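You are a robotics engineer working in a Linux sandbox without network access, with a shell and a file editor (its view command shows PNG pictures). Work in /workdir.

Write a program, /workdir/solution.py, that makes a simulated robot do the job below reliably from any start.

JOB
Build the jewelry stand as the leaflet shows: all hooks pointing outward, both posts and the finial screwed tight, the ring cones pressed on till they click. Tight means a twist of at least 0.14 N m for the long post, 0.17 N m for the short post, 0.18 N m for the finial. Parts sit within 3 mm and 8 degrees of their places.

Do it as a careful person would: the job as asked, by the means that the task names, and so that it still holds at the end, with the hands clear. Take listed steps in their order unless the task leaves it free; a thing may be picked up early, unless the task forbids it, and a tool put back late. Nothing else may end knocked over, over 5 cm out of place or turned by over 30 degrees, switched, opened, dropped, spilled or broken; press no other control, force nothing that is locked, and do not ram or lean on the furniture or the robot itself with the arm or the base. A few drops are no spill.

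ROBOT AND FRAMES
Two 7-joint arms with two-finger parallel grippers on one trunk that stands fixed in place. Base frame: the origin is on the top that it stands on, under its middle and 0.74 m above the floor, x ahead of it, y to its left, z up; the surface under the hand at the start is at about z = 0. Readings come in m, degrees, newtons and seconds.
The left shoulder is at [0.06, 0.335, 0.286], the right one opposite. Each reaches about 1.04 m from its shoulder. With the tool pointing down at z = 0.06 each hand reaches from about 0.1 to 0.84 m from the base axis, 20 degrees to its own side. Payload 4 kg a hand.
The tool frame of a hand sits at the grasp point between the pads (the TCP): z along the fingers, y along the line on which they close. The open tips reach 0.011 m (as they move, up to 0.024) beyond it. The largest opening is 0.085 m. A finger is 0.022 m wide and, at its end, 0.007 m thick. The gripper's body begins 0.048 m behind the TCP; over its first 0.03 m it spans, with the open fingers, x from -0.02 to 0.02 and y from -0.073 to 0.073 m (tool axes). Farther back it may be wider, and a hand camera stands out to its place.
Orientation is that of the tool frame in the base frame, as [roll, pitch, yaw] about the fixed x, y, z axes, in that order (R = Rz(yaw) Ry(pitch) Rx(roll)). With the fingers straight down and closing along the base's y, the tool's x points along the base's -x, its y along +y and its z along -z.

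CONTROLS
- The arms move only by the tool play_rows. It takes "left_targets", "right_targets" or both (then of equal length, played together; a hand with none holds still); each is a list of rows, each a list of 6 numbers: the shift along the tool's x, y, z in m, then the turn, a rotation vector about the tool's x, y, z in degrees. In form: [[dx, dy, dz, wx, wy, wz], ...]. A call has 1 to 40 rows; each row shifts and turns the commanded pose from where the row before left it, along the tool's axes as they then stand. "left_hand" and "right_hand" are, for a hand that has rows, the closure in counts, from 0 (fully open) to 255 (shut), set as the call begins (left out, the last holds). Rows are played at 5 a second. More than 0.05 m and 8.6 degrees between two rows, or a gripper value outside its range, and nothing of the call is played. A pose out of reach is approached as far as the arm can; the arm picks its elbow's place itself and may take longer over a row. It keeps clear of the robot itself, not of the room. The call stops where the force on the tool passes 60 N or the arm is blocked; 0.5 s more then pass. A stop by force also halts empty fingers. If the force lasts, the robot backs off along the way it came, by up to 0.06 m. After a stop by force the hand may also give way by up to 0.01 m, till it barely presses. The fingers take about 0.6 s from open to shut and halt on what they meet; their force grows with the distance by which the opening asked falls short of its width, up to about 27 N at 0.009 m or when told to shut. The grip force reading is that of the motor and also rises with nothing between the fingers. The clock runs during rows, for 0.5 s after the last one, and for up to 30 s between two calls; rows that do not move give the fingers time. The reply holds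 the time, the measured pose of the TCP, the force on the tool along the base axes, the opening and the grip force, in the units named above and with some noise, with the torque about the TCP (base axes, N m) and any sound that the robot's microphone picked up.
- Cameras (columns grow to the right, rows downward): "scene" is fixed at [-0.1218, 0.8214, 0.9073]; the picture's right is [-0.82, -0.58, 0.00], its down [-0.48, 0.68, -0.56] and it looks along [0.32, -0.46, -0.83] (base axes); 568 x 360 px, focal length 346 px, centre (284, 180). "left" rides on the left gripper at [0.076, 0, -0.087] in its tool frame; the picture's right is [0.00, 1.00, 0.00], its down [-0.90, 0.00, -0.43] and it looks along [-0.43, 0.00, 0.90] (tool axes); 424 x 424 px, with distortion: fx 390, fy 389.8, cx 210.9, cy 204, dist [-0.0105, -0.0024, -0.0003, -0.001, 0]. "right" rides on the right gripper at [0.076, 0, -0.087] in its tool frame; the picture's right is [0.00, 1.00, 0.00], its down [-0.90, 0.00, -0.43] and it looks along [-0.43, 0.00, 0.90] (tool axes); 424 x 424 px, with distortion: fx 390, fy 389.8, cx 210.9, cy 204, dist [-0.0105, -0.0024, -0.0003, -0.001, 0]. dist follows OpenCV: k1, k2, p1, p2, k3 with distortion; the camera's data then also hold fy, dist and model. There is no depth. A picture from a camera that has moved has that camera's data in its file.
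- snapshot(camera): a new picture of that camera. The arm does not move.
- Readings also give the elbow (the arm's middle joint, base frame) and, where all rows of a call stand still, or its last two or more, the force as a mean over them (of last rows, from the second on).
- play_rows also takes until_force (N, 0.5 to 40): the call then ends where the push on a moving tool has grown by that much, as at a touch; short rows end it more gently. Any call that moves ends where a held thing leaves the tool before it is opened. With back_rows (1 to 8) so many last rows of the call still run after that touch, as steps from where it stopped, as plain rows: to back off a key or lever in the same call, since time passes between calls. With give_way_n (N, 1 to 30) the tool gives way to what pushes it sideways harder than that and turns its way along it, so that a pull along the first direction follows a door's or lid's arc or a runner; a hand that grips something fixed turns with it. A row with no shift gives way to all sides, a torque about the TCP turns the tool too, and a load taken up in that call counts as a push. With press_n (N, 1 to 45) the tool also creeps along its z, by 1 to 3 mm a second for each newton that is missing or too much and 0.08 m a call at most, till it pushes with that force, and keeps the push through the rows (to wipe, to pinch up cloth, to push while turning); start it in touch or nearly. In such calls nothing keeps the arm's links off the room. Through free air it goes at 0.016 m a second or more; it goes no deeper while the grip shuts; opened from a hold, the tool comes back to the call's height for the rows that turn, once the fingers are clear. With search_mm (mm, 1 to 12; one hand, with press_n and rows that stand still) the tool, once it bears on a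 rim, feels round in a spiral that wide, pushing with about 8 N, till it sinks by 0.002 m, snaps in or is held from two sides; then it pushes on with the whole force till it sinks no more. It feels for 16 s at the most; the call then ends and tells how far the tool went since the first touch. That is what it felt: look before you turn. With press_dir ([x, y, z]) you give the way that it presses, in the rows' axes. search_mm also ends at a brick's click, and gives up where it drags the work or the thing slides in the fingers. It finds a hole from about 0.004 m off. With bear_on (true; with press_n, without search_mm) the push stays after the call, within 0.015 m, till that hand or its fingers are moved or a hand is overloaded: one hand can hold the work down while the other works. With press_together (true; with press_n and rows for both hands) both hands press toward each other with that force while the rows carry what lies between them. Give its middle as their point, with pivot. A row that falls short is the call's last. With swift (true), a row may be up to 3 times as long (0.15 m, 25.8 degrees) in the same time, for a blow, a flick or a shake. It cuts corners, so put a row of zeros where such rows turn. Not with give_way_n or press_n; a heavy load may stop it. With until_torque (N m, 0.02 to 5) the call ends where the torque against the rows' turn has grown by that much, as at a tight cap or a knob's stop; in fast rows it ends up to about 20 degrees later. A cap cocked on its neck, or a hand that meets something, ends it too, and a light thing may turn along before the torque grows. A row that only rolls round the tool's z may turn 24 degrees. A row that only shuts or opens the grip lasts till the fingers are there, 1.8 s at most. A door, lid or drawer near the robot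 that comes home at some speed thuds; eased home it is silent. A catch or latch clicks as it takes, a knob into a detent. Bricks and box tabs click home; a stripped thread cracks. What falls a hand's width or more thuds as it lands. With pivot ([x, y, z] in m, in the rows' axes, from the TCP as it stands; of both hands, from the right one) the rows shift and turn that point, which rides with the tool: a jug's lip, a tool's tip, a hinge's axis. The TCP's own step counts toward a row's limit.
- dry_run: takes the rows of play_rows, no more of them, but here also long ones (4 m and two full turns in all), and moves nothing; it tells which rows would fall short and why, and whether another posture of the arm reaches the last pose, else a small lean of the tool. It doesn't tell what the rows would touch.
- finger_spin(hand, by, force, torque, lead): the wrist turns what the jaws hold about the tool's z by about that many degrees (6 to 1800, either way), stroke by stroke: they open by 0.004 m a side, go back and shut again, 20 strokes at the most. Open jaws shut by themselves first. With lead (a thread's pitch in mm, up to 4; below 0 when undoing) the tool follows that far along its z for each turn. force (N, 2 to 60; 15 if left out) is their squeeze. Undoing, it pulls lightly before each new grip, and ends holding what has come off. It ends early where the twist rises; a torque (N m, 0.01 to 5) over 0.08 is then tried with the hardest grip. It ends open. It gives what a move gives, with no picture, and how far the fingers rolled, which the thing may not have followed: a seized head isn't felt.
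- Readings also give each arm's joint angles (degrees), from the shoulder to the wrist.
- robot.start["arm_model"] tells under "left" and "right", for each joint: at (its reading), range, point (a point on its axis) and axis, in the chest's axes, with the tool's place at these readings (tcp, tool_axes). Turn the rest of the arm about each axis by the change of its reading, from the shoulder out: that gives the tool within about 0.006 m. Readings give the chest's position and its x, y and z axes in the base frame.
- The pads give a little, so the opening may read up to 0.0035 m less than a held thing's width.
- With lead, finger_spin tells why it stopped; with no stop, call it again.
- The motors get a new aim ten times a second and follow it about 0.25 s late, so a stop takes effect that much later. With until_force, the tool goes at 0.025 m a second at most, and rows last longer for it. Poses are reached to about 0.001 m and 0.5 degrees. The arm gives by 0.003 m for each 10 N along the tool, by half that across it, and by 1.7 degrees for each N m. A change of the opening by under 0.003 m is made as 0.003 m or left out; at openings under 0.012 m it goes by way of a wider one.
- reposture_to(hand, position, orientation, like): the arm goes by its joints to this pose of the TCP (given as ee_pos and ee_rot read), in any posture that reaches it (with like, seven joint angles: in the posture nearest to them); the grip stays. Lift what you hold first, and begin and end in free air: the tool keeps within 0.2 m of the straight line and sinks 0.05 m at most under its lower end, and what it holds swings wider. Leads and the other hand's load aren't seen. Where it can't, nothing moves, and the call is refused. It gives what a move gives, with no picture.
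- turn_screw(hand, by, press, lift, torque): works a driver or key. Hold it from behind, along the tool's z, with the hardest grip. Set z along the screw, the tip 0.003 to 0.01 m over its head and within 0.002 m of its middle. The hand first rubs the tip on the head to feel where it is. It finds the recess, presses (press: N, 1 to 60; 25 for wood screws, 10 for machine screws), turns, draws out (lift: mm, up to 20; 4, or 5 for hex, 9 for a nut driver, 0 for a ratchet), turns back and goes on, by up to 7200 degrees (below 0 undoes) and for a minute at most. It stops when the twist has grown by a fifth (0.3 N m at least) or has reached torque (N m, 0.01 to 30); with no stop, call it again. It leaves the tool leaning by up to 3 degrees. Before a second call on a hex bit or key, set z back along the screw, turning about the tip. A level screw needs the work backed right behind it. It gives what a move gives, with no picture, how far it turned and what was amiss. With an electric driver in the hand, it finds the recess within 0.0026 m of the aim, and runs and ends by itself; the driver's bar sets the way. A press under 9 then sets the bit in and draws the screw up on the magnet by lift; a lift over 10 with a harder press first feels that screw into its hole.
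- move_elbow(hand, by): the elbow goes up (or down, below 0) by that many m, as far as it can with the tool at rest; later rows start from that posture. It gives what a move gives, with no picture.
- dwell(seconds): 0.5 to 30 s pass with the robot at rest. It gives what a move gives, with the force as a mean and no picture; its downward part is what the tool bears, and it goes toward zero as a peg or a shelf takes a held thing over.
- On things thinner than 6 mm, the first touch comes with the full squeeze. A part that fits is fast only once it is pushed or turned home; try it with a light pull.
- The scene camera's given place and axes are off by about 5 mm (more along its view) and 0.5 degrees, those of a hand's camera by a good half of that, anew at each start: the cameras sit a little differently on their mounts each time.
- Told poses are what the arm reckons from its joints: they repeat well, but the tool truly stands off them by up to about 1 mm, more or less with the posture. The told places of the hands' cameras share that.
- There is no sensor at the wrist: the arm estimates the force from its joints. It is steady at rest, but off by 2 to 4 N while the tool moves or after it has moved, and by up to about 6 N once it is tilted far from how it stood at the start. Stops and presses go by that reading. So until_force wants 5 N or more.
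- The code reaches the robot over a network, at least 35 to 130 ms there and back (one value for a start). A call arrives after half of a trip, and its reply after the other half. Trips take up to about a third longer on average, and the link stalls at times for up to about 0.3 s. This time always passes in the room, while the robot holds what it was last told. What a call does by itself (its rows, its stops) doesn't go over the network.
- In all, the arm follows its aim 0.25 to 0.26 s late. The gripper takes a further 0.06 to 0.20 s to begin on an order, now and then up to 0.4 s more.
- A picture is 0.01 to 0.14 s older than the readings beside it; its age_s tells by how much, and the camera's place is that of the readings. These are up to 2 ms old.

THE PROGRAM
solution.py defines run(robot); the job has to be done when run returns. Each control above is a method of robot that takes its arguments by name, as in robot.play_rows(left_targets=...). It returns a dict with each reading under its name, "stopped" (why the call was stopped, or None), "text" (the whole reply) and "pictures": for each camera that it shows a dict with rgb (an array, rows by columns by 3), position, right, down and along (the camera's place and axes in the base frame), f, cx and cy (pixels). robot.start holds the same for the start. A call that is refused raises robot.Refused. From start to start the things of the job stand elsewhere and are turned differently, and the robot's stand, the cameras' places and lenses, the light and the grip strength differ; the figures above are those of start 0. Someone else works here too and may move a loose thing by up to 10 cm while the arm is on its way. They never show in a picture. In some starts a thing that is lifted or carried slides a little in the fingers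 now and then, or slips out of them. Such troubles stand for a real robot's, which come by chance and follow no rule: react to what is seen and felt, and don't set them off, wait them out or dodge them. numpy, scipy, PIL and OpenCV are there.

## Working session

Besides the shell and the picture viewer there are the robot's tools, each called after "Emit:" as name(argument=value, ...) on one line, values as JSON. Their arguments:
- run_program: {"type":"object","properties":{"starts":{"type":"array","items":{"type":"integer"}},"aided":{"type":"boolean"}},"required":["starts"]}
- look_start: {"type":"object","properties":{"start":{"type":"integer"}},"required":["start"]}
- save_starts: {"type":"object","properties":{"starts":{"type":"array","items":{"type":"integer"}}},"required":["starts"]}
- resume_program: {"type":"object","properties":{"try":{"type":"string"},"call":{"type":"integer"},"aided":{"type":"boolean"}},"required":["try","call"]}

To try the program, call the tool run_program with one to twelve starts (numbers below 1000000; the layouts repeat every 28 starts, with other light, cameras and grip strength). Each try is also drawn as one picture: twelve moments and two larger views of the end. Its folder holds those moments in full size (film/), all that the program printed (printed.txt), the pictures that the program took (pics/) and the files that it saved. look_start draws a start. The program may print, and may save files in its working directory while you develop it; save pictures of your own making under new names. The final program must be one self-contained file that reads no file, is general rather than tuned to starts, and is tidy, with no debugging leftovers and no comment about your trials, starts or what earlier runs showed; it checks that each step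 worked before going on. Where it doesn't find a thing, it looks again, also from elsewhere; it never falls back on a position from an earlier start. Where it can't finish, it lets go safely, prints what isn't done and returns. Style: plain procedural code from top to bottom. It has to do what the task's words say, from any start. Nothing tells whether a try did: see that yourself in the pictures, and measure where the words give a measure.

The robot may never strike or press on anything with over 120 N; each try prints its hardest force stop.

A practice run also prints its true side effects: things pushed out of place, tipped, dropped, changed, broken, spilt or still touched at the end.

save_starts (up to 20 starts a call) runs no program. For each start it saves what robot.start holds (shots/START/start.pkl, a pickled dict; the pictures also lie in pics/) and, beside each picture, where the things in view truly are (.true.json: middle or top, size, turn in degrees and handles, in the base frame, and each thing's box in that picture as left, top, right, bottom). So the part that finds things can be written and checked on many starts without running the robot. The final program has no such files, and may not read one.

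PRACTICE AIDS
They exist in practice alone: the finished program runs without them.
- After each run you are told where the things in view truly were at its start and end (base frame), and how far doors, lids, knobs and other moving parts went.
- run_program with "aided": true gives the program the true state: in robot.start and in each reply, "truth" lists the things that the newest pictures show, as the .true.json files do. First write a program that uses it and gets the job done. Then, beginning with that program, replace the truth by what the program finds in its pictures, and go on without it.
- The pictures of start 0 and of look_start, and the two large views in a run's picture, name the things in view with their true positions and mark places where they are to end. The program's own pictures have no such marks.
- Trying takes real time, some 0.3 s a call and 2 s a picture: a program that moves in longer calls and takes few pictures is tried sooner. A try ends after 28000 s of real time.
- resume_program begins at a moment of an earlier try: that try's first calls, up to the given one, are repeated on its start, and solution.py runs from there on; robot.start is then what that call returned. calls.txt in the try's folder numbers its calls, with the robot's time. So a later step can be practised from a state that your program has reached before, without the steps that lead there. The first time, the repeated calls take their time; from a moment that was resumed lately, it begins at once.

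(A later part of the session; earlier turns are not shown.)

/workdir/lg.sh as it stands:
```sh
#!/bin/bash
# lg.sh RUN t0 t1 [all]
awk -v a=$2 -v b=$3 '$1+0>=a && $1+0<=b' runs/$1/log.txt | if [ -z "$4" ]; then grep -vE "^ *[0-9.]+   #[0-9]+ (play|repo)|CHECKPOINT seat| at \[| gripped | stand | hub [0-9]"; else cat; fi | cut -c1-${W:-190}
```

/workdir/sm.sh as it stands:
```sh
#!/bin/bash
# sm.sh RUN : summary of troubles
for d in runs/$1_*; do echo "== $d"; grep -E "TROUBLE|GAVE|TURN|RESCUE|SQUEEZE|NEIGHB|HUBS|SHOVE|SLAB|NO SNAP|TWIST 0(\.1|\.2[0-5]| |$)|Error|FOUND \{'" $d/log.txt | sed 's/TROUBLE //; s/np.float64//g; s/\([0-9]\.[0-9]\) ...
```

Emit:
run_program(starts=[2151,2130,3014,4023,2213,2214,2220,2224,2229,2233,2236,2237], aided=true)

```text
start 2151: the program ran to its end; ended at 2245 s after 843 calls; force stops 0; side effects: none; picture: runs/060_start2151/film.png
truly, at the start (base frame, m): marble slab middle [0.254, 0.061, 0.016], turned 90.0 degrees; earring dish middle [0.438, 0.144, 0.013], turned -113.0 degrees; two-sided mirror middle [0.383, 0.24, 0.041], turned -84.0 degrees; six-way hub middle [0.508, -0.289, 0.013], turned -7.0 degrees; long hook middle [0.371, -0.505, 0.007], turned 124.0 degrees; long hook middle [0.434, 0.05, 0.007], turned -56.0 degrees; long hook middle [0.401, -0.266, 0.007], turned 133.0 degrees; four-way hub middle [0.553, 0.321, 0.013], turned 121.0 degrees; ring cone middle [0.373, -0.065, 0.008], turned -115.0 degrees; ring cone middle [0.369, -0.375, 0.008], turned 94.0 degrees; ring cone middle [0.257, -0.294, 0.008], turned -91.0 degrees; long post middle [0.367, 0.037, 0.054], turned -78.0 degrees; finial middle [0.469, -0.069, 0.014], turned 7.0 degrees; leaflet middle [0.634, 0.019,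 0.133], turned -89.0 degrees; mirror holder middle [0.383, 0.24, 0.007], turned -84.0 degrees; long hook holder middle [0.315, -0.26, 0.01], turned -90.0 degrees
truly, at the end (base frame, m): marble slab middle [0.254, 0.061, 0.016], turned 90.0 degrees; earring dish middle [0.282, -0.047, 0.031], turned -142.0 degrees; two-sided mirror middle [0.209, -0.039, 0.059], turned -90.0 degrees; six-way hub middle [0.255, 0.061, 0.101], turned 29.0 degrees; long hook middle [0.253, 0.127, 0.108], turned 94.0 degrees; long hook middle [0.198, 0.027, 0.108], turned -145.0 degrees; long hook middle [0.197, 0.095, 0.106], turned 149.0 degrees; long hook middle [0.313, 0.03, 0.108], turned -25.0 degrees; long hook middle [0.311, 0.095, 0.108], turned 33.0 degrees; long hook middle [0.254, -0.005, 0.108], turned -91.0 degrees; four-way hub middle [0.254, 0.06, 0.167], turned 89.0 degrees; short hook middle [0.31, 0.059, 0.174], turned -1.0 degrees; short hook middle [0.254, 0.005, 0.174], turned -91.0 degrees; short hook middle [0.198, 0.061, 0.174], turned 179.0 degrees; short hook middle [0.254, 0.116, 0.174], turned 89.0 degrees; ring cone middle [0.254, 0.186, 0.047], turned -8.0 degrees
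[] 2245 3243 190 MB

start 2130: the program ran to its end; ended at 1551 s after 543 calls; force stops 0; side effects: none; picture: runs/060_start2130/film.png
truly, at the start (base frame, m): marble slab middle [0.285, -0.148, 0.016], turned -90.0 degrees; earring dish middle [0.146, 0.033, 0.013], turned -146.0 degrees; two-sided mirror middle [0.318, 0.07, 0.041], turned -101.0 degrees; six-way hub middle [0.495, -0.368, 0.013], turned -84.0 degrees; long hook middle [0.125, -0.125, 0.007], turned 32.0 degrees; long hook middle [0.442, -0.141, 0.007], turned 123.0 degrees; long hook middle [0.136, -0.2, 0.007], turned -9.0 degrees; long hook middle [0.512, -0.481, 0.007], turned -128.0 degrees; long hook middle [0.161, -0.376, 0.007], turned -158.0 degrees; four-way hub middle [0.5, 0.172, 0.013], turned 76.0 degrees; short hook middle [0.233, 0.136, 0.008], turned 73.0 degrees; short hook middle [0.071, 0.149, 0.007], turned 61.0 degrees; ring cone middle [0.406, -0.273, 0.008], turned 98.0 degrees; ring cone middle [0.149, -0.344, 0.008], turned -69.0 degrees; ring cone middle [0.246, -0.554, 0.008], turned -38.0 degrees; long post middle [0.482, -0.217, 0.054], turned -85.0 degrees
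truly, at the end (base frame, m): marble slab middle [0.285, -0.148, 0.016], turned -90.0 degrees; earring dish middle [0.257, -0.04, 0.031], turned -73.0 degrees; two-sided mirror middle [0.331, -0.047, 0.059], turned -90.0 degrees; six-way hub middle [0.495, -0.368, 0.013], turned -84.0 degrees; long hook middle [0.125, -0.125, 0.007], turned 32.0 degrees; long hook middle [0.442, -0.141, 0.007], turned 123.0 degrees; long hook middle [0.136, -0.2, 0.007], turned -9.0 degrees; long hook middle [0.172, -0.574, 0.007], turned -71.0 degrees; long hook middle [0.512, -0.481, 0.007], turned -128.0 degrees; long hook middle [0.409, -0.584, 0.005], turned -120.0 degrees; four-way hub middle [0.5, 0.172, 0.013], turned 76.0 degrees; short hook middle [0.351, 0.216, 0.007], turned 142.0 degrees; short hook middle [0.155, 0.308, 0.007], turned 79.0 degrees; short hook middle [0.233, 0.136, 0.008], turned 73.0 degrees; short hook middle [0.071, 0.149, 0.007], turned 61.0 degrees; ring cone middle [0.245, -0.238, 0.047], turned -82.0 degrees
['cone'] 1551 2265 203 MB

start 3014: the program ran to its end; ended at 2188 s after 797 calls; force stops 0; side effects: none; picture: runs/060_start3014/film.png
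truly, at the start (base frame, m): marble slab middle [0.311, -0.243, 0.016], turned -88.0 degrees; earring dish middle [0.123, 0.077, 0.013], turned 95.0 degrees; two-sided mirror middle [0.315, -0.031, 0.041], turned -89.0 degrees; six-way hub middle [0.498, -0.523, 0.013], turned -69.0 degrees; long hook middle [0.071, -0.664, 0.007], turned -81.0 degrees; long hook middle [0.175, -0.65, 0.007], turned 65.0 degrees; long hook middle [0.235, -0.733, 0.009], turned -22.0 degrees; long hook middle [0.404, -0.671, 0.007], turned -77.0 degrees; four-way hub middle [0.468, -0.048, 0.013], turned -176.0 degrees; ring cone middle [0.431, -0.154, 0.008], turned 100.0 degrees; ring cone middle [0.367, -0.77, 0.008], turned -134.0 degrees; ring cone middle [0.394, -0.54, 0.008], turned -12.0 degrees; long post middle [0.433, -0.264, 0.054], turned -112.0 degrees; short post middle [0.138, -0.252, 0.013], turned 133.0 degrees; leaflet middle [0.651, -0.217, 0.133], turned -86.0 degrees; long hook holder middle [0.315, -0.56, 0.01], turned -90.0 degrees
truly, at the end (base frame, m): marble slab middle [0.31, -0.242, 0.016], turned -88.0 degrees; earring dish middle [0.278, -0.135, 0.031], turned 46.0 degrees; six-way hub middle [0.31, -0.243, 0.101], turned -28.0 degrees; long hook middle [0.368, -0.274, 0.108], turned -28.0 degrees; long hook middle [0.254, -0.277, 0.108], turned -148.0 degrees; long hook middle [0.367, -0.207, 0.106], turned 32.0 degrees; long hook middle [0.253, -0.211, 0.108], turned 152.0 degrees; long hook middle [0.312, -0.309, 0.106], turned -88.0 degrees; four-way hub middle [0.31, -0.241, 0.167], turned -176.0 degrees; short hook middle [0.254, -0.245, 0.174], turned -176.0 degrees; short hook middle [0.365, -0.238, 0.174], turned 5.0 degrees; ring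 cone middle [0.273, -0.333, 0.047], turned -59.0 degrees; ring cone middle [0.353, -0.33, 0.047], turned 54.0 degrees; ring cone middle [0.315, -0.367, 0.047], turned 4.0 degrees; long post middle [0.31, -0.242, 0.072], turned -117.0 degrees; short post middle [0.31, -0.242, 0.153], turned 28.0 degrees
[] 2188 3220 206 MB

start 4023: the program ran to its end; ended at 2434 s after 954 calls; force stops 0; side effects: none; picture: runs/060_start4023/film.png
truly, at the start (base frame, m): marble slab middle [0.24, 0.1, 0.016], turned -90.0 degrees; earring dish middle [0.302, 0.475, 0.013], turned 169.0 degrees; two-sided mirror middle [0.332, 0.339, 0.041], turned -94.0 degrees; six-way hub middle [0.407, 0.093, 0.013], turned -150.0 degrees; long hook middle [0.338, -0.111, 0.007], turned 54.0 degrees; long hook middle [0.424, -0.186, 0.007], turned 121.0 degrees; long hook middle [0.345, -0.344, 0.007], turned 29.0 degrees; four-way hub middle [0.459, 0.344, 0.013], turned 144.0 degrees; ring cone middle [0.117, 0.071, 0.008], turned -128.0 degrees; ring cone middle [0.068, -0.108, 0.008], turned -157.0 degrees; ring cone middle [0.42, -0.103, 0.008], turned 9.0 degrees; long post middle [0.362, -0.008, 0.054], turned -66.0 degrees; leaflet middle [0.589, 0.051, 0.133], turned -91.0 degrees; mirror holder middle [0.332, 0.339, 0.007], turned -94.0 degrees; long hook holder middle [0.265, -0.21, 0.01], turned -90.0 degrees; short hook holder middle [0.225, 0.47, 0.01], turned -90.0 degrees
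truly, at the end (base frame, m): marble slab middle [0.239, 0.1, 0.016], turned -90.0 degrees; earring dish middle [0.211, 0.207, 0.031], turned 116.0 degrees; two-sided mirror middle [0.285, 0.199, 0.059], turned -90.0 degrees; six-way hub middle [0.239, 0.1, 0.101], turned -148.0 degrees; long hook middle [0.242, 0.035, 0.108], turned -87.0 degrees; long hook middle [0.18, 0.129, 0.108], turned 155.0 degrees; long hook middle [0.182, 0.065, 0.106], turned -148.0 degrees; long hook middle [0.294, 0.136, 0.108], turned 34.0 degrees; long hook middle [0.296, 0.068, 0.108], turned -31.0 degrees; long hook middle [0.235, 0.166, 0.108], turned 93.0 degrees; four-way hub middle [0.239, 0.099, 0.167], turned 91.0 degrees; short hook middle [0.183, 0.098, 0.174], turned -179.0 degrees; short hook middle [0.24, 0.043, 0.174], turned -89.0 degrees; short hook middle [0.238, 0.155, 0.174], turned 91.0 degrees; short hook middle [0.295, 0.1, 0.174], turned 2.0 degrees; ring cone middle [0.239, -0.025, 0.047], turned 57.0 degrees
[] 2434 3561 184 MB

start 2213: the program ran to its end; ended at 2142 s after 788 calls; force stops 0; side effects: none; picture: runs/060_start2213/film.png
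truly, at the start (base frame, m): marble slab middle [0.29, 0.25, 0.016], turned -90.0 degrees; earring dish middle [0.422, 0.292, 0.013], turned -12.0 degrees; two-sided mirror middle [0.361, 0.459, 0.041], turned -99.0 degrees; six-way hub middle [0.453, 0.01, 0.013], turned -70.0 degrees; long hook middle [0.167, -0.244, 0.007], turned -89.0 degrees; long hook middle [0.158, 0.261, 0.007], turned 105.0 degrees; long hook middle [0.311, -0.017, 0.02], turned -163.0 degrees; long hook middle [0.118, 0.034, 0.007], turned 159.0 degrees; long hook middle [0.365, -0.107, 0.007], turned 93.0 degrees; four-way hub middle [0.53, 0.572, 0.013], turned -84.0 degrees; short hook middle [0.356, 0.575, 0.007], turned 151.0 degrees; short hook middle [0.435, 0.563, 0.007], turned -145.0 degrees; short hook middle [0.379, 0.693, 0.007], turned -169.0 degrees; ring cone middle [0.486, 0.211, 0.008], turned 154.0 degrees; ring cone middle [0.056, 0.207, 0.008], turned 7.0 degrees; ring cone middle [0.504, -0.115, 0.008], turned 113.0 degrees
truly, at the end (base frame, m): marble slab middle [0.289, 0.249, 0.016], turned -90.0 degrees; earring dish middle [0.262, 0.358, 0.031], turned -6.0 degrees; two-sided mirror middle [0.335, 0.35, 0.059], turned -90.0 degrees; six-way hub middle [0.289, 0.25, 0.101], turned -29.0 degrees; long hook middle [0.29, 0.184, 0.108], turned -90.0 degrees; long hook middle [0.231, 0.28, 0.108], turned 155.0 degrees; long hook middle [0.346, 0.284, 0.106], turned 32.0 degrees; long hook middle [0.348, 0.217, 0.106], turned -29.0 degrees; long hook middle [0.289, 0.316, 0.106], turned 90.0 degrees; long hook middle [0.232, 0.215, 0.106], turned -149.0 degrees; four-way hub middle [0.29, 0.25, 0.167], turned -180.0 degrees; short hook middle [0.234, 0.25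, 0.174], turned -180.0 degrees; short hook middle [0.345, 0.25, 0.174], turned -2.0 degrees; short hook middle [0.29, 0.306, 0.174], turned 91.0 degrees; short hook middle [0.29, 0.194, 0.174], turned -90.0 degrees; ring cone middle [0.29, 0.124, 0.047], turned -21.0 degrees
[] 2142 3213 191 MB

start 2214: the program ran to its end; ended at 2139 s after 794 calls; force stops 0; side effects: none; picture: runs/060_start2214/film.png
truly, at the start (base frame, m): marble slab middle [0.285, -0.148, 0.016], turned -90.0 degrees; earring dish middle [0.146, 0.033, 0.013], turned -146.0 degrees; two-sided mirror middle [0.318, 0.07, 0.041], turned -101.0 degrees; six-way hub middle [0.495, -0.368, 0.013], turned -84.0 degrees; long hook middle [0.442, -0.141, 0.007], turned 123.0 degrees; long hook middle [0.172, -0.574, 0.007], turned -71.0 degrees; long hook middle [0.512, -0.48, 0.007], turned -128.0 degrees; long hook middle [0.161, -0.376, 0.007], turned -158.0 degrees; four-way hub middle [0.5, 0.173, 0.013], turned 76.0 degrees; short hook middle [0.155, 0.308, 0.007], turned 79.0 degrees; ring cone middle [0.406, -0.273, 0.008], turned 98.0 degrees; ring cone middle [0.149, -0.344, 0.008], turned -69.0 degrees; ring cone middle [0.247, -0.554, 0.008], turned -38.0 degrees; long post middle [0.482, -0.217, 0.054], turned -85.0 degrees; short post middle [0.458, 0.057, 0.013], turned 69.0 degrees; finial middle [0.258, -0.361, 0.014], turned -174.0 degrees
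truly, at the end (base frame, m): marble slab middle [0.284, -0.148, 0.016], turned -90.0 degrees; two-sided mirror middle [0.33, -0.047, 0.059], turned -90.0 degrees; six-way hub middle [0.284, -0.148, 0.101], turned -30.0 degrees; long hook middle [0.226, -0.182, 0.106], turned -150.0 degrees; long hook middle [0.34, -0.181, 0.108], turned -32.0 degrees; long hook middle [0.284, -0.214, 0.108], turned -91.0 degrees; four-way hub middle [0.284, -0.148, 0.167], turned 1.0 degrees; short hook middle [0.285, -0.204, 0.174], turned -89.0 degrees; short hook middle [0.339, -0.146, 0.174], turned 2.0 degrees; short hook middle [0.284, -0.092, 0.174], turned 87.0 degrees; ring cone middle [0.244, -0.238, 0.047], turned 82.0 degrees; ring cone middle [0.324, -0.238, 0.047], turned 80.0 degrees; ring cone middle [0.284, -0.273, 0.047], turned 79.0 degrees; long post middle [0.284, -0.148, 0.072], turned -76.0 degrees; short post middle [0.284, -0.148, 0.153], turned -83.0 degrees; finial middle [0.284, -0.148, 0.199], turned 160.0 degrees
[] 2138 3057 201 MB

start 2220: the program ran to its end; ended at 2042 s after 754 calls; force stops 0; side effects: none; picture: runs/060_start2220/film.png
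truly, at the start (base frame, m): marble slab middle [0.29, -0.25, 0.016], turned -90.0 degrees; earring dish middle [0.129, -0.09, 0.013], turned -11.0 degrees; six-way hub middle [0.576, -0.48, 0.013], turned -87.0 degrees; long hook middle [0.133, -0.675, 0.007], turned 175.0 degrees; long hook middle [0.515, -0.695, 0.007], turned 24.0 degrees; long hook middle [0.45, -0.391, 0.007], turned 76.0 degrees; four-way hub middle [0.461, -0.015, 0.013], turned -8.0 degrees; ring cone middle [0.158, -0.384, 0.008], turned -152.0 degrees; ring cone middle [0.413, -0.558, 0.008], turned 36.0 degrees; ring cone middle [0.42, -0.643, 0.008], turned -178.0 degrees; long post middle [0.398, -0.291, 0.054], turned -106.0 degrees; short post middle [0.37, 0.065, 0.013], turned -105.0 degrees; finial middle [0.48, -0.214, 0.014], turned 163.0 degrees; leaflet middle [0.656, -0.178, 0.133], turned -93.0 degrees; long hook holder middle [0.315, -0.56, 0.01], turned -90.0 degrees
truly, at the end (base frame, m): marble slab middle [0.29, -0.25, 0.016], turned -90.0 degrees; earring dish middle [0.262, -0.142, 0.031], turned -100.0 degrees; two-sided mirror middle [0.336, -0.149, 0.059], turned -90.0 degrees; six-way hub middle [0.29, -0.25, 0.101], turned -30.0 degrees; long hook middle [0.347, -0.218, 0.108], turned 30.0 degrees; long hook middle [0.232, -0.283, 0.108], turned -151.0 degrees; long hook middle [0.232, -0.216, 0.106], turned 150.0 degrees; long hook middle [0.347, -0.284, 0.106], turned -30.0 degrees; long hook middle [0.29, -0.316, 0.108], turned -90.0 degrees; four-way hub middle [0.29, -0.249, 0.167], turned 1.0 degrees; short hook middle [0.234, -0.25, 0.174], turned -180.0 degrees; short hook middle [0.346, -0.249, 0.174], turned 0.0 degrees; short hook middle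 [0.291, -0.305, 0.174], turned -89.0 degrees; ring cone middle [0.33, -0.34, 0.047], turned 40.0 degrees; ring cone middle [0.25, -0.34, 0.047], turned -57.0 degrees; ring cone middle [0.29, -0.375, 0.047], turned -60.0 degrees
[] 2042 2895 194 MB

start 2224: the program ran to its end; ended at 1964 s after 699 calls; force stops 0; side effects: none; picture: runs/060_start2224/film.png
truly, at the start (base frame, m): marble slab middle [0.29, 0.35, 0.016], turned -90.0 degrees; earring dish middle [0.172, 0.479, 0.013], turned 76.0 degrees; two-sided mirror middle [0.3, 0.571, 0.041], turned -123.0 degrees; six-way hub middle [0.452, 0.518, 0.013], turned 92.0 degrees; long hook middle [0.503, 0.007, 0.007], turned 152.0 degrees; long hook middle [0.237, -0.009, 0.007], turned -131.0 degrees; long hook middle [0.399, 0.105, 0.007], turned -17.0 degrees; long hook middle [0.154, 0.387, 0.007], turned -155.0 degrees; long hook middle [0.078, -0.009, 0.007], turned 91.0 degrees; long hook middle [0.453, -0.072, 0.007], turned -1.0 degrees; four-way hub middle [0.114, 0.682, 0.013], turned -129.0 degrees; short hook middle [0.153, 0.823, 0.007], turned -142.0 degrees; short hook middle [0.416, 0.76, 0.007], turned 127.0 degrees; short hook middle [0.304, 0.868, 0.007], turned 72.0 degrees; short hook middle [0.349, 0.768, 0.007], turned 83.0 degrees; ring cone middle [0.407, 0.267, 0.008], turned -113.0 degrees
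truly, at the end (base frame, m): marble slab middle [0.289, 0.351, 0.016], turned -90.0 degrees; earring dish middle [0.261, 0.459, 0.031], turned 48.0 degrees; two-sided mirror middle [0.336, 0.451, 0.059], turned -90.0 degrees; six-way hub middle [0.289, 0.351, 0.101], turned 92.0 degrees; long hook middle [0.292, 0.284, 0.106], turned -88.0 degrees; long hook middle [0.287, 0.417, 0.106], turned 92.0 degrees; long hook middle [0.348, 0.319, 0.108], turned -28.0 degrees; long hook middle [0.233, 0.316, 0.108], turned -148.0 degrees; long hook middle [0.345, 0.385, 0.108], turned 32.0 degrees; long hook middle [0.231, 0.382, 0.108], turned 152.0 degrees; four-way hub middle [0.29, 0.35, 0.167], turned -179.0 degrees; short hook middle [0.345, 0.352, 0.174], turned 2.0 degrees; short hook middle [0.289, 0.406, 0.174], turned 91.0 degrees; short hook middle [0.234, 0.35, 0.174], turned -180.0 degrees; short hook middle [0.291, 0.295, 0.174], turned -89.0 degrees; ring cone middle [0.249, 0.261, 0.047], turned -39.0 degrees
[] 1964 2894 186 MB

start 2229: the program ran to its end; ended at 2397 s after 883 calls; force stops 0; side effects: none; picture: runs/060_start2229/film.png
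truly, at the start (base frame, m): marble slab middle [0.29, 0.35, 0.016], turned -90.0 degrees; two-sided mirror middle [0.273, 0.555, 0.041], turned -81.0 degrees; six-way hub middle [0.422, 0.077, 0.013], turned -69.0 degrees; long hook middle [0.489, 0.308, 0.007], turned -79.0 degrees; long hook middle [0.264, 0.083, 0.007], turned 125.0 degrees; long hook middle [0.285, -0.184, 0.007], turned 96.0 degrees; long hook middle [0.106, 0.038, 0.007], turned -107.0 degrees; long hook middle [0.518, -0.08, 0.007], turned -79.0 degrees; four-way hub middle [0.485, 0.624, 0.013], turned 94.0 degrees; short hook middle [0.353, 0.637, 0.007], turned 120.0 degrees; short hook middle [0.087, 0.605, 0.007], turned 154.0 degrees; short hook middle [0.24, 0.922, 0.007], turned 166.0 degrees; short hook middle [0.328, 0.718, 0.007], turned -76.0 degrees; ring cone middle [0.19, 0.09, 0.008], turned -11.0 degrees; ring cone middle [0.159, 0.238, 0.008], turned -154.0 degrees; ring cone middle [0.224, -0.028, 0.008], turned 137.0 degrees
truly, at the end (base frame, m): marble slab middle [0.29, 0.35, 0.016], turned -90.0 degrees; earring dish middle [0.262, 0.458, 0.031], turned -143.0 degrees; two-sided mirror middle [0.336, 0.451, 0.059], turned -90.0 degrees; six-way hub middle [0.29, 0.35, 0.101], turned -32.0 degrees; long hook middle [0.288, 0.285, 0.108], turned -93.0 degrees; long hook middle [0.348, 0.381, 0.108], turned 28.0 degrees; long hook middle [0.293, 0.417, 0.106], turned 89.0 degrees; long hook middle [0.231, 0.319, 0.106], turned -152.0 degrees; long hook middle [0.235, 0.385, 0.108], turned 148.0 degrees; long hook middle [0.347, 0.314, 0.106], turned -32.0 degrees; four-way hub middle [0.29, 0.35, 0.167], turned 86.0 degrees; short hook middle [0.235, 0.354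, 0.174], turned 176.0 degrees; short hook middle [0.346, 0.346, 0.174], turned -4.0 degrees; short hook middle [0.287, 0.295, 0.174], turned -94.0 degrees; short hook middle [0.295, 0.406, 0.174], turned 85.0 degrees; ring cone middle [0.25, 0.26, 0.047], turned -73.0 degrees
[] 2397 3440 215 MB

start 2233: the program ran to its end; ended at 2681 s after 968 calls; force stops 0; side effects: none; picture: runs/060_start2233/film.png
truly, at the start (base frame, m): marble slab middle [0.214, -0.065, 0.016], turned 94.0 degrees; earring dish middle [0.498, 0.268, 0.013], turned 134.0 degrees; two-sided mirror middle [0.353, 0.101, 0.041], turned -78.0 degrees; six-way hub middle [0.551, -0.439, 0.013], turned -108.0 degrees; long hook middle [0.265, -0.262, 0.007], turned 11.0 degrees; long hook middle [0.203, -0.463, 0.007], turned -6.0 degrees; long hook middle [0.296, -0.56, 0.007], turned 97.0 degrees; long hook middle [0.244, -0.653, 0.007], turned 172.0 degrees; long hook middle [0.406, -0.476, 0.007], turned 120.0 degrees; long hook middle [0.165, -0.31, 0.007], turned -157.0 degrees; four-way hub middle [0.448, -0.071, 0.013], turned -49.0 degrees; short hook middle [0.402, 0.175, 0.007], turned 179.0 degrees; short hook middle [0.478, 0.182, 0.007], turned 52.0 degrees; ring cone middle [0.426, -0.376, 0.008], turned 141.0 degrees; ring cone middle [0.521, -0.549, 0.008], turned 45.0 degrees; ring cone middle [0.105, -0.474, 0.008], turned 152.0 degrees
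truly, at the end (base frame, m): marble slab middle [0.214, -0.065, 0.016], turned 94.0 degrees; earring dish middle [0.249, -0.171, 0.031], turned 88.0 degrees; two-sided mirror middle [0.175, -0.168, 0.059], turned -86.0 degrees; six-way hub middle [0.214, -0.065, 0.101], turned -23.0 degrees; long hook middle [0.274, -0.091, 0.108], turned -24.0 degrees; long hook middle [0.222, -0.131, 0.106], turned -83.0 degrees; long hook middle [0.154, -0.039, 0.108], turned 157.0 degrees; long hook middle [0.267, -0.025, 0.108], turned 37.0 degrees; long hook middle [0.161, -0.104, 0.108], turned -145.0 degrees; four-way hub middle [0.215, -0.064, 0.167], turned -84.0 degrees; short hook middle [0.22, -0.12, 0.174], turned -84.0 degrees; short hook middle [0.159, -0.071, 0.174], turned -173.0 degrees; short hook middle [0.27, -0.058, 0.174], turned 6.0 degrees; ring cone middle [0.169, 0.023, 0.047], turned 5.0 degrees; ring cone middle [0.206, 0.06, 0.047], turned -139.0 degrees; long post middle [0.214, -0.065, 0.072], turned -26.0 degrees
[] 2681 3761 191 MB

start 2236: the program ran to its end; ended at 2362 s after 889 calls; force stops 0; side effects: none; picture: runs/060_start2236/film.png
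truly, at the start (base frame, m): marble slab middle [0.29, -0.35, 0.016], turned -90.0 degrees; earring dish middle [0.45, 0.056, 0.013], turned 162.0 degrees; two-sided mirror middle [0.369, -0.134, 0.041], turned -109.0 degrees; six-way hub middle [0.448, -0.662, 0.013], turned 72.0 degrees; long hook middle [0.28, -0.596, 0.005], turned -64.0 degrees; long hook middle [0.265, -0.704, 0.007], turned -65.0 degrees; long hook middle [0.091, -0.781, 0.007], turned -151.0 degrees; long hook middle [0.082, -0.491, 0.007], turned 168.0 degrees; long hook middle [0.381, -0.792, 0.007], turned -123.0 degrees; long hook middle [0.035, -0.653, 0.007], turned 174.0 degrees; four-way hub middle [0.08, -0.154, 0.013], turned -26.0 degrees; short hook middle [0.364, -0.05, 0.007], turned 23.0 degrees; short hook middle [0.261, -0.021, 0.02], turned 19.0 degrees; ring cone middle [0.421, -0.261, 0.008], turned 38.0 degrees; ring cone middle [0.165, -0.411, 0.008], turned 107.0 degrees; ring cone middle [0.132, -0.65, 0.008], turned 89.0 degrees
truly, at the end (base frame, m): marble slab middle [0.29, -0.35, 0.016], turned -90.0 degrees; earring dish middle [0.262, -0.242, 0.031], turned 134.0 degrees; two-sided mirror middle [0.336, -0.25, 0.059], turned -90.0 degrees; six-way hub middle [0.29, -0.35, 0.101], turned 89.0 degrees; long hook middle [0.347, -0.385, 0.106], turned -31.0 degrees; long hook middle [0.232, -0.381, 0.108], turned -152.0 degrees; long hook middle [0.233, -0.315, 0.106], turned 149.0 degrees; long hook middle [0.288, -0.417, 0.106], turned -91.0 degrees; four-way hub middle [0.29, -0.35, 0.167], turned -93.0 degrees; short hook middle [0.286, -0.406, 0.174], turned -95.0 degrees; short hook middle [0.345, -0.353, 0.174], turned -5.0 degrees; short hook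 middle [0.234, -0.347, 0.174], turned 177.0 degrees; short hook middle [0.292, -0.294, 0.174], turned 87.0 degrees; ring cone middle [0.29, -0.475, 0.047], turned 100.0 degrees; ring cone middle [0.25, -0.44, 0.047], turned 61.0 degrees; ring cone middle [0.33, -0.44, 0.047], turned -42.0 degrees
[] 2362 3373 184 MB

start 2237: the program ran to its end; ended at 2132 s after 769 calls; force stops 0; side effects: none; picture: runs/060_start2237/film.png
truly, at the start (base frame, m): marble slab middle [0.279, -0.053, 0.016], turned -91.0 degrees; earring dish middle [0.171, 0.155, 0.013], turned 50.0 degrees; two-sided mirror middle [0.285, 0.155, 0.041], turned -72.0 degrees; six-way hub middle [0.461, -0.277, 0.013], turned -75.0 degrees; long hook middle [0.493, -0.039, 0.007], turned -106.0 degrees; long hook middle [0.14, -0.46, 0.007], turned 51.0 degrees; long hook middle [0.448, -0.589, 0.007], turned 122.0 degrees; long hook middle [0.111, -0.45, 0.007], turned -150.0 degrees; long hook middle [0.272, -0.337, 0.007], turned 97.0 degrees; long hook middle [0.392, -0.385, 0.007], turned 40.0 degrees; four-way hub middle [0.453, 0.331, 0.013], turned 12.0 degrees; short hook middle [0.466, 0.041, 0.007], turned -17.0 degrees; short hook middle [0.387, 0.155, 0.007], turned 4.0 degrees; short hook middle [0.193, 0.255, 0.007], turned -150.0 degrees; ring cone middle [0.141, -0.3, 0.008], turned 155.0 degrees; ring cone middle [0.226, -0.433, 0.008], turned -64.0 degrees
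truly, at the end (base frame, m): marble slab middle [0.279, -0.054, 0.016], turned -91.0 degrees; six-way hub middle [0.278, -0.054, 0.101], turned -91.0 degrees; long hook middle [0.277, -0.12, 0.106], turned -91.0 degrees; long hook middle [0.335, -0.089, 0.106], turned -31.0 degrees; four-way hub middle [0.279, -0.054, 0.167], turned -2.0 degrees; short hook middle [0.335, -0.056, 0.174], turned -3.0 degrees; short hook middle [0.278, -0.11, 0.174], turned -91.0 degrees; ring cone middle [0.276, -0.178, 0.047], turned -42.0 degrees; ring cone middle [0.317, -0.145, 0.047], turned 28.0 degrees; ring cone middle [0.237, -0.142, 0.047], turned -42.0 degrees; long post middle [0.279, -0.054, 0.072], turned -74.0 degrees; short post middle [0.279, -0.054, 0.153], turned 74.0 degrees; finial middle [0.279, -0.054, 0.199], turned -82.0 degrees
[] 2132 3180 187 MB
```

```bash
cd /workdir; W=900 ./sm.sh 060
```

```text
== runs/060_start2130
80 NEIGHBOUR long hook | 147 RESCUE cone [ 0.1 -0.3  0.0] 54.2 | 168 cone was not gripped well | 168 RESCUE cone [ 0.1 -0.346   0.0] 115.1 | 182 cone is not where it was | 474 there was no way to fit a cone | 538 a cone was missing | 565 there was no way to fit a cone | 633 a cone was missing | 665 there was no way to fit a cone | 733 a cone was missing | 763 there was no way to fit a cone | 830 a cone was missing | 858 there was no way to fit a cone | 925 a cone was missing | 960 there was no way to fit a cone | 1023 a cone was missing | 1051 there was no way to fit a cone | 1118 a cone was missing | 1148 there was no way to fit a cone | 1216 a cone was missing | 1250 there was no way to fit a cone | 1317 a cone was missing | 1349 there was no way to fit a cone | 1421 a cone was missing | 1453 there was no way to fit a cone | 1519 a cone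 was missing | 1519 GAVE UP no way was found to fi

== runs/060_start2151
1029 long hook was not gripped well | 1039 long hook is not where it was | 1081 there was no way to fit a long hook | 1195 TURN 4.2 | 1472 stand does not look as expected | 1478 SLAB [ 0.0 -0.0  0.0] [0.0 1.4] | 1655 short hook is not where it was | 1680 short hook does not look as expected | 1826 TURN 5.4 | 2238 HUBS [(-0.2), (0.5)] | 

== runs/060_start2213
59 FOUND {'long hook': 5} | 59 RESCUE long hook [0.1 0.2 0.007 ] 19.5 | 809 long hook slipped out of fingers | 1125 TURN 2.1 | 1680 TURN 7.0 | 2134 HUBS [(0.3), (0.4)] | 

== runs/060_start2214
78 RESCUE finial [ 0.2 -0.359   0.0] 113.6 | 133 NEIGHBOUR long hook | 164 RESCUE cone [ 0.1 -0.3  0.0] 54.9 | 1212 TURN 1.5 | 1731 TURN 6.843 | 2131 HUBS [(-1.4), (-0.6)] | 

== runs/060_start2220
63 RESCUE long hook [ 0.1 -0.2  0.007 ] 5.5 | 1628 TURN 3.6 | 2036 HUBS [(-0.8), (0.5)] | 

== runs/060_start2224
1026 TURN 3.0 | 1566 TURN 7.5 | 1959 HUBS [(-3.5), (-1.0)] | 

== runs/060_start2229
84 RESCUE long hook [0.1 0.3 0.007 ] 84.776 | 131 long hook slipped out of fingers | 134 RESCUE long hook [0.176  0.378  0.0] 134.9 | 153 long hook does not look as expected | 153 RESCUE long hook [0.1 0.3 0.012 ] 334.6 | 432 right arm finds no clear way | 520 cone slipped out of fingers | 929 long hook slipped out of fingers | 1183 there was no way to fit a long hook | 1183 SQUEEZE long hook 412.702 | 1239 there was no way to fit a long hook | 1337 TURN -4.9 | 1445 short post slipped and hangs in fingers | 1990 TURN 7.9 | 2391 HUBS [(3.9), (-0.1)] | 

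== runs/060_start2233
256 mirror is stuck above its seat | 345 cone slipped out of fingers | 735 there was no way to fit a cone | 735 NEIGHBOUR long hook | 761 there was no way to fit a cone | 786 SHOVE cone [ 0.      0.3  0.     -0.4 -1.      0.046 ] [ 0.2 -0.5  0.046 ] | 818 there was no way to fit a cone | 1464 long hook sits badly in fingers | 1634 TURN 3.5 | 1961 short hook does not look as expected | 2197 short hook slipped out of fingers | 2284 TURN 9.4 | 2670 HUBS [(-2.2), (-1.8)] | 

== runs/060_start2236
77 FOUND {'short hook': 3} | 77 RESCUE short post [ 0.4 -0.3  0.0] 17.3 | 142 RESCUE cone [ 0.1 -0.4  0.0] 14.7 | 169 RESCUE finial [ 0.1 -0.3  0.0] 101.0 | 1746 a short hook was missing | 1838 there was no way to fit a short hook | 1932 TURN 6.3 | 2357 HUBS [(-1.6), (2.5)] | 

== runs/060_start2237
78 RESCUE finial [ 0.115  -0.0  0.0] 21.8 | 993 there was no way to fit a long hook | 993 SQUEEZE long hook 554.5 | 1037 there was no way to fit a long hook | 1102 TURN 1.4 | 1693 TURN 6.2 | 2122 HUBS [(0.6), (0.0)] | 

== runs/060_start3014
67 RESCUE short post [ 0.1 -0.2  0.0] 123.4 | 1144 TURN 7.4 | 1783 TURN 7.3 | 2181 HUBS [(-1.9), (-0.6)] | 

== runs/060_start4023
208 left arm finds no clear way | 1030 long hook slipped out of fingers | 1347 TURN 1.6 | 1879 right arm finds no clear way | 2001 TURN 7.3 | 2425 HUBS [(-1.6), (-0.8)] | 
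```

```bash
cd /workdir; ./lg.sh 060_start2130 145 215 all | cut -c1-200 | head -60; ls runs/060_start2130/pics/*.png | sed -n 26,36p
```

```text
  146.5   #62 repost r  [0.2923, 0.1049, 0.2644] F [1.4, -0.9, -0.8] w 0.0236 1.0 
  147.9   #63 play_r r {'hand': 0} [0.2926, 0.1046, 0.2644] F [1.4, -1.0, -0.9] w 0.0851  
  147.9   #64 picture 23 right
  147.9 CHECKPOINT mirror 64
  147.9 RESCUE cone [ 0.1505 -0.3461  0.0087] 54.2092
  158.3   #65 repost r  [0.1525, -0.3411, 0.0806] F [1.9, 1.9, 1.3] w 0.0851 0.0 
  158.3   #66 picture 24 right
  158.3 spot cone 0.9949 1.0 [ 0.1373 -0.3172  0.0149]
  160.9   #67 play_r r {'hand': 48} [0.1506, -0.342, 0.0514] F [0.1, 1.1, 2.9] w 0.0691  
  163.2   #68 play_r r {'uforce': 10} [0.1512, -0.3408, 0.0215] F [-0.3, -1.2, 2.5] w 0.0691  
  164.6   #69 play_r r {'hand': 255} [0.152, -0.3405, 0.0259] F [0.5, 0.0, 14.4] w 0.0  
  164.6 gripped 0.0 0.0593 [-0.0018 -0.0002 -0.0045]
  166.5   #70 play_r r {'hand': 48} [0.1525, -0.3404, 0.026] F [-1.1, -0.6, 0.3] w 0.0691  
  168.3   #71 play_r r  [0.1515, -0.3394, 0.0816] F [0.3, -0.2, -1.6] w 0.0691  
  168.3 TROUBLE the cone was not gripped well
  168.3 CHECKPOINT mirror 71
  168.3 RESCUE cone [ 0.1492 -0.346   0.0089] 115.1342
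  172.2   #72 repost r  [0.3403, -0.4776, 0.2286] F [0.2, 0.4, -1.3] w 0.0691 0.0 
  174.8   #73 repost r  [0.2339, -0.6323, 0.5092] F [1.0, 0.9, -0.4] w 0.0691 6.0 
  178.7   #74 repost l  [0.5152, 0.0029, 0.3263] F [-0.9, 0.8, 0.1] w 0.0848 2.0 
  182.4   #75 repost l  [0.1505, -0.3414, 0.0814] F [1.3, 1.6, -1.3] w 0.0848 1.0 
  182.4   #76 picture 25 left
  182.4 TROUBLE the cone is not where it was
  182.4 CHECKPOINT mirror 76
  182.4 PLAN mirror [('l', [0], 0, 19, [0.32, 0.07]), ('l', [0], 0, 21, [0.33, -0.04])]
  192.7   #77 repost l  [0.3167, 0.0711, 0.1378] F [-1.0, 0.8, -0.8] w 0.0848 2.0 
  192.7   #78 picture 26 left
  192.7 spot mirror 0.9525 1.0 [0.3182 0.0711 0.    ]
  196.3   #79 play_r l {'hand': 201} [0.318, 0.0712, 0.1069] F [-0.6, 0.4, 0.5] w 0.018  
  198.4   #80 play_r l {'uforce': 10} [0.318, 0.0714, 0.0785] F [-1.0, 0.9, 0.5] w 0.018  
  199.7   #81 play_r l {'hand': 255} [0.318, 0.0714, 0.0787] F [-1.3, 0.9, 0.9] w 0.0079  
  199.7 gripped 0.0079 0.008 [-0.0003  0.0001 -0.0009]
  202.7   #82 play_r l {'uforce': 14} [0.3176, 0.0714, 0.1391] F [-1.6, 1.5, -1.8] w 0.0079  
  202.7 CHECKPOINT mirror 82
  204.6   #83 repost l  [0.3305, -0.0451, 0.1572] F [-0.8, 2.1, -0.7] w 0.0079 1.0 
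  204.6   #84 picture 27 left
  204.6 stand 0.9109 [ 0.0003 -0.0019 -0.    ] -0.0277
  204.6 grip mirror 0.9778 [ 0.0008 -0.0001 -0.0003] 0.234
  204.6 CHECKPOINT seat 84
  206.1   #85 play_r l  [0.3305, -0.045, 0.1242] F [-1.1, 0.5, -0.8] w 0.0079  
  207.4   #86 play_r l {'uforce': 8} [0.3312, -0.0456, 0.1142] F [-1.1, 1.9, -0.5] w 0.0079  
  211.0   #87 play_r l {'uforce': 7} [0.331, -0.046, 0.0969] F [0.1, -1.5, 0.6] w 0.0079  ['stopped in row 13 (left hand): FORCE; ']
  211.0 at [-0.     -0.0011  0.0005]
  211.0 at [-0.     -0.0011  0.0005]
  211.0 at [-0.     -0.0011  0.0005]
  211.0 at [-0.     -0.0011  0.0005]
  212.0   #88 play_r l {'hand': 201} [0.331, -0.0446, 0.0969] F [-1.2, 0.0, 0.6] w 0.018  
  213.8   #89 play_r l  [0.331, -0.0442, 0.1574] F [-1.4, 0.7, 0.5] w 0.018  
runs/060_start2130/pics/080_right.png
runs/060_start2130/pics/083_right.png
runs/060_start2130/pics/095_left.png
runs/060_start2130/pics/098_left.png
runs/060_start2130/pics/105_left.png
runs/060_start2130/pics/112_left.png
runs/060_start2130/pics/115_left.png
runs/060_start2130/pics/117_left.png
runs/060_start2130/pics/124_left.png
runs/060_start2130/pics/132_left.png
runs/060_start2130/pics/139_right.png
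```

```bash
cd /workdir && grep -H "gripped .* 0.0593" runs/*/log.txt | awk '{print $1,$2,$4,$6,$7,$8,$9}' | sed 's#runs/##; s#/log.txt:##'; sed -n 1,130p src/b_shapes.py | grep -n -A12 "cone\|def pads\|def tip_reach\|def finger_links\|HAND_BODY" | cut -c1-170 | head -90; python - <<'EOF'
from PIL import Image
import glob
fs=['/workdir/runs/060_start2130/pics/083_right.png','/workdir/runs/060_start2130/pics/095_left.png']
W=Image.new('RGB',(848*2,848))
for i,f in enumerate(fs): W.paste(Image.open(f).resize((848,848)),(848*i,0))
W.resize((1272,636)).save('/workdir/tmp/m.png')
EOF
```

```text
021_start2 437.9 0.0593 [-0.0003 0.0006 -0.0013] 
026_start11 397.7 0.0592 [-0.0003 -0.0002 -0. ]
026_start14 381.4 0.0592 [-0.0004 -0.0004 -0.0007] 
026_start2 412.7 0.0593 [-0.0001 0.001 -0.0013] 
027_start18 352.4 0.0592 [-0.0003 -0.0001 -0.0001] 
030_start23 444.4 0.0592 [ 0.0005 0.0001 -0.0019]
030_start26 401.6 0.0593 [-0.0003 -0. -0.0012] 
030_start46 324.9 0.0592 [ 0.0005 -0.0001 -0.0008]
030_start47 447.0 0.0593 [ 0.0004 0.0001 -0.0002]
030_start53 288.5 0.0591 [-0.0005 0.0006 -0.0016] 
031_start58 113.0 0.0592 [ 0.0004 0.0005 -0.0018]
032_start70 402.1 0.0592 [-0.0004 -0.0001 -0.0006] 
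032_start72 498.7 0.0592 [-0.0002 0.0001 -0.0004] 
032_start74 293.9 0.0592 [ 0.0006 0.0001 -0.001
039_start1019 266.9 0.0593 [-0.0004 -0.0003 -0.0003] 
040_start1120 273.2 0.0592 [-0.0007 -0.0008 -0.0007] 
040_start1122 424.1 0.0591 [-0.001 0.0001 -0.0008] 
040_start1134 369.9 0.0592 [ 0.0003 0.0008 -0.0005]
040_start1138 276.7 0.0592 [ 0.0009 -0.0002 -0.0001]
041_start1131 396.5 0.0592 [-0.0003 0.0003 -0.0005] 
041_start1143 184.3 0.0592 [-0.0008 -0.0006 -0.0006] 
041_start1143 291.6 0.0592 [ 0.0004 0.0008 -0.0004]
041_start1145 375.5 0.0592 [-0.0006 0.0008 -0.0018] 
044_start1150 161.3 0.0624 [-0.0011 0.0006 -0.0017] 
044_start1150 462.0 0.0592 [-0.0002 -0.0001 -0.0014] 
044_start1162 497.4 0.0592 [ 0.0004 0.0002 -0.0009]
044_start1166 326.9 0.0592 [ 0.0003 -0.0004 -0.0001]
044_start1171 325.6 0.0592 [-0.0007 -0.0006 -0.0009] 
048_start1173 413.0 0.0 [ 0.0011 0.0031 -0.0073]
048_start1173 710.3 0.0592 [-0.0006 0. -0.0012] 
056_start2130 135.3 0.0625 [ 0.0001 -0. -0.0012]
056_start2130 161.9 0.0036 [-0.003 0.0015 -0.0047] 
060_start2130 164.6 0.0 [-0.0018 -0.0002 -0.0045] 
060_start2214 177.5 0.0592 [-0.0005 0.0002 -0.0004] 
060_start2237 393.4 0.0591 [-0.0008 -0.0002 -0.0014] 
060_start3014 279.5 0.0591 [ 0.0005 -0.0002 -0.0007]
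060_start4023 494.2 0.0593 [ 0.0009 0.0009 -0.0008]
53:    "cone": [lathe((0, 12), (15.5, 12), (54, 3.8), (57.6, 2.5))],
54-    "long post": post(70),
55-    "short post": post(40),
56-    "finial": [lathe((0, 13.3), (16, 13.3)), lathe((16, 9.9), (19.8, 6)), lathe((19.8, 6), (25.8, 9.9), (30.2, 8.3), (38.3, 1.7))],
57-    "six-way hub": hub(6),
58-    "four-way hub": hub(4),
59-    "long hook": hook(50),
60-    "short hook": hook(30),
61-}
62-FITTINGS = [lathe((18, 3.7), (30, 3.7)), lathe((18, 27), (24, 27), at=RING, sides=32),
63-            block(SLOT[0] - 20.5, SLOT[0] + 20.5, SLOT[1] - 7, SLOT[1] + 7, 18, 32),
64-            *[lathe((18, 2.75), (25, 2.75), at=peg, sides=12) for peg in PEGS]]
65-LEAFLET = [np.array([[x, y, z] for x, z in ((0, 0), (152, 260), (162, 260), (192, 0)) for y in (-216, 216)]) / 1000]
66:COUNT = dict.fromkeys(SHAPE, 1) | {"cone": 3, "long hook": 6, "short hook": 4}
67:COLOUR = dict.fromkeys(SHAPE, "metal") | {"slab": "marble", "dish": "teal", "cone": "pink"}
68-MIDDLE = {kind: SHAPE[kind][0].mean(0) for kind in SHAPE} | {"mirror": np.array([0, 0, 0.05])}
69-HOOKS = ("long hook", "short hook")
70:ROUND = ("dish", "cone", "long post", "short post", "finial")
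71-PERIOD = dict.fromkeys(SHAPE, 360) | {"slab": 180, "mirror": 180, "six-way hub": 60, "four-way hub": 90}
72-LEAST_AREA = dict.fromkeys(SHAPE, 250) | {"slab": 15000, "dish": 700, "six-way hub": 1000, "four-way hub": 800, "long hook": 130, "short hook": 130}
73-
74-
75-def resting(kind, attitude=np.eye(4)):
76-    """The pose in which a part with this attitude lies on the table, with its main body over the origin."""
77-    solids = [apply(attitude, solid) for solid in SHAPE[kind]]
78-    middle = apply(attitude, MIDDLE[kind])
79-    return shift(-middle[0], -middle[1], -np.vstack(solids)[:, 2].min()) @ attitude
80-
81-
82-RESTS = {kind: [resting(kind)] for kind in SHAPE}
83:for name, tilt in (("cone", 101), ("long post", 90), ("short post", 90), ("finial", 90)):
84-    RESTS[name].append(resting(name, turn("y", tilt)))
85-for name, tilt, upside_down in (("long hook", 20, 173.6), ("short hook", 32, 170.7)):
86-    RESTS[name] = [resting(name, attitude) for attitude in (turn("x", 90), turn("x", -90), turn("y", -90), turn("y", tilt), turn("y", upside_down))]
87-RESTS["mirror"] = [np.eye(4), resting("mirror", turn("x", 90))]
88-STEADY_RESTS = RESTS | {"mirror": RESTS["mirror"][1:], "long hook": RESTS["long hook"][:4], "short hook": RESTS["short hook"][:3]}
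89-
90-
91-def placed(solids, pose):
92-    return [apply(pose, solid) for solid in solids]
93-
94-
95-def skin(solids, spacing):
--
112:def tip_reach(width):
113-    """How far the finger tips reach beyond the TCP at an opening."""
114-    return np.sqrt(0.0575 ** 2 - (width / 2 - 0.0056) ** 2) - 0.0337
115-
116-
117:def pads(width):
118-    half, tip = 500 * width + 0.1, 1000 * tip_reach(width)
119-    edge = [(5.75 + 5.3 * np.cos(a), tip - 5.3 + 5.3 * np.sin(a)) for a in np.radians([0, 22, 45, 68, 90])] + [(11.05, tip - 37)]
120-    return [np.array([[sx * x, sy * y, z] for x, z in edge for sx in (1, -1) for y in (half, half + 6.45)]) / 1000 for sy in (1, -1)]
121-
122-
123:def finger_links(width):
124-    half, tip = 500 * width, 1000 * tip_reach(width)
125-    return [solid * [1, side, 1] for side in (1, -1)
126-            for solid in (block(-8, 8, half + 5, half + 13, tip - 40, tip - 7), block(-14, 14, half + 2, half + 29, tip - 70, tip - 38))]
127-
128-
129:HAND_BODY = [block(-20, 20, -74, 74, -105, -48), block(-38, 38, -38, 38, -140, -85), block(20, 100, -18, 18, -125, -86),
130-             block(-57, -20, -25, 25, -128, -86), block(-46, 81, -46, 46, -178, -136), block(-46, 46, -46, 46, -350, -178)]
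```

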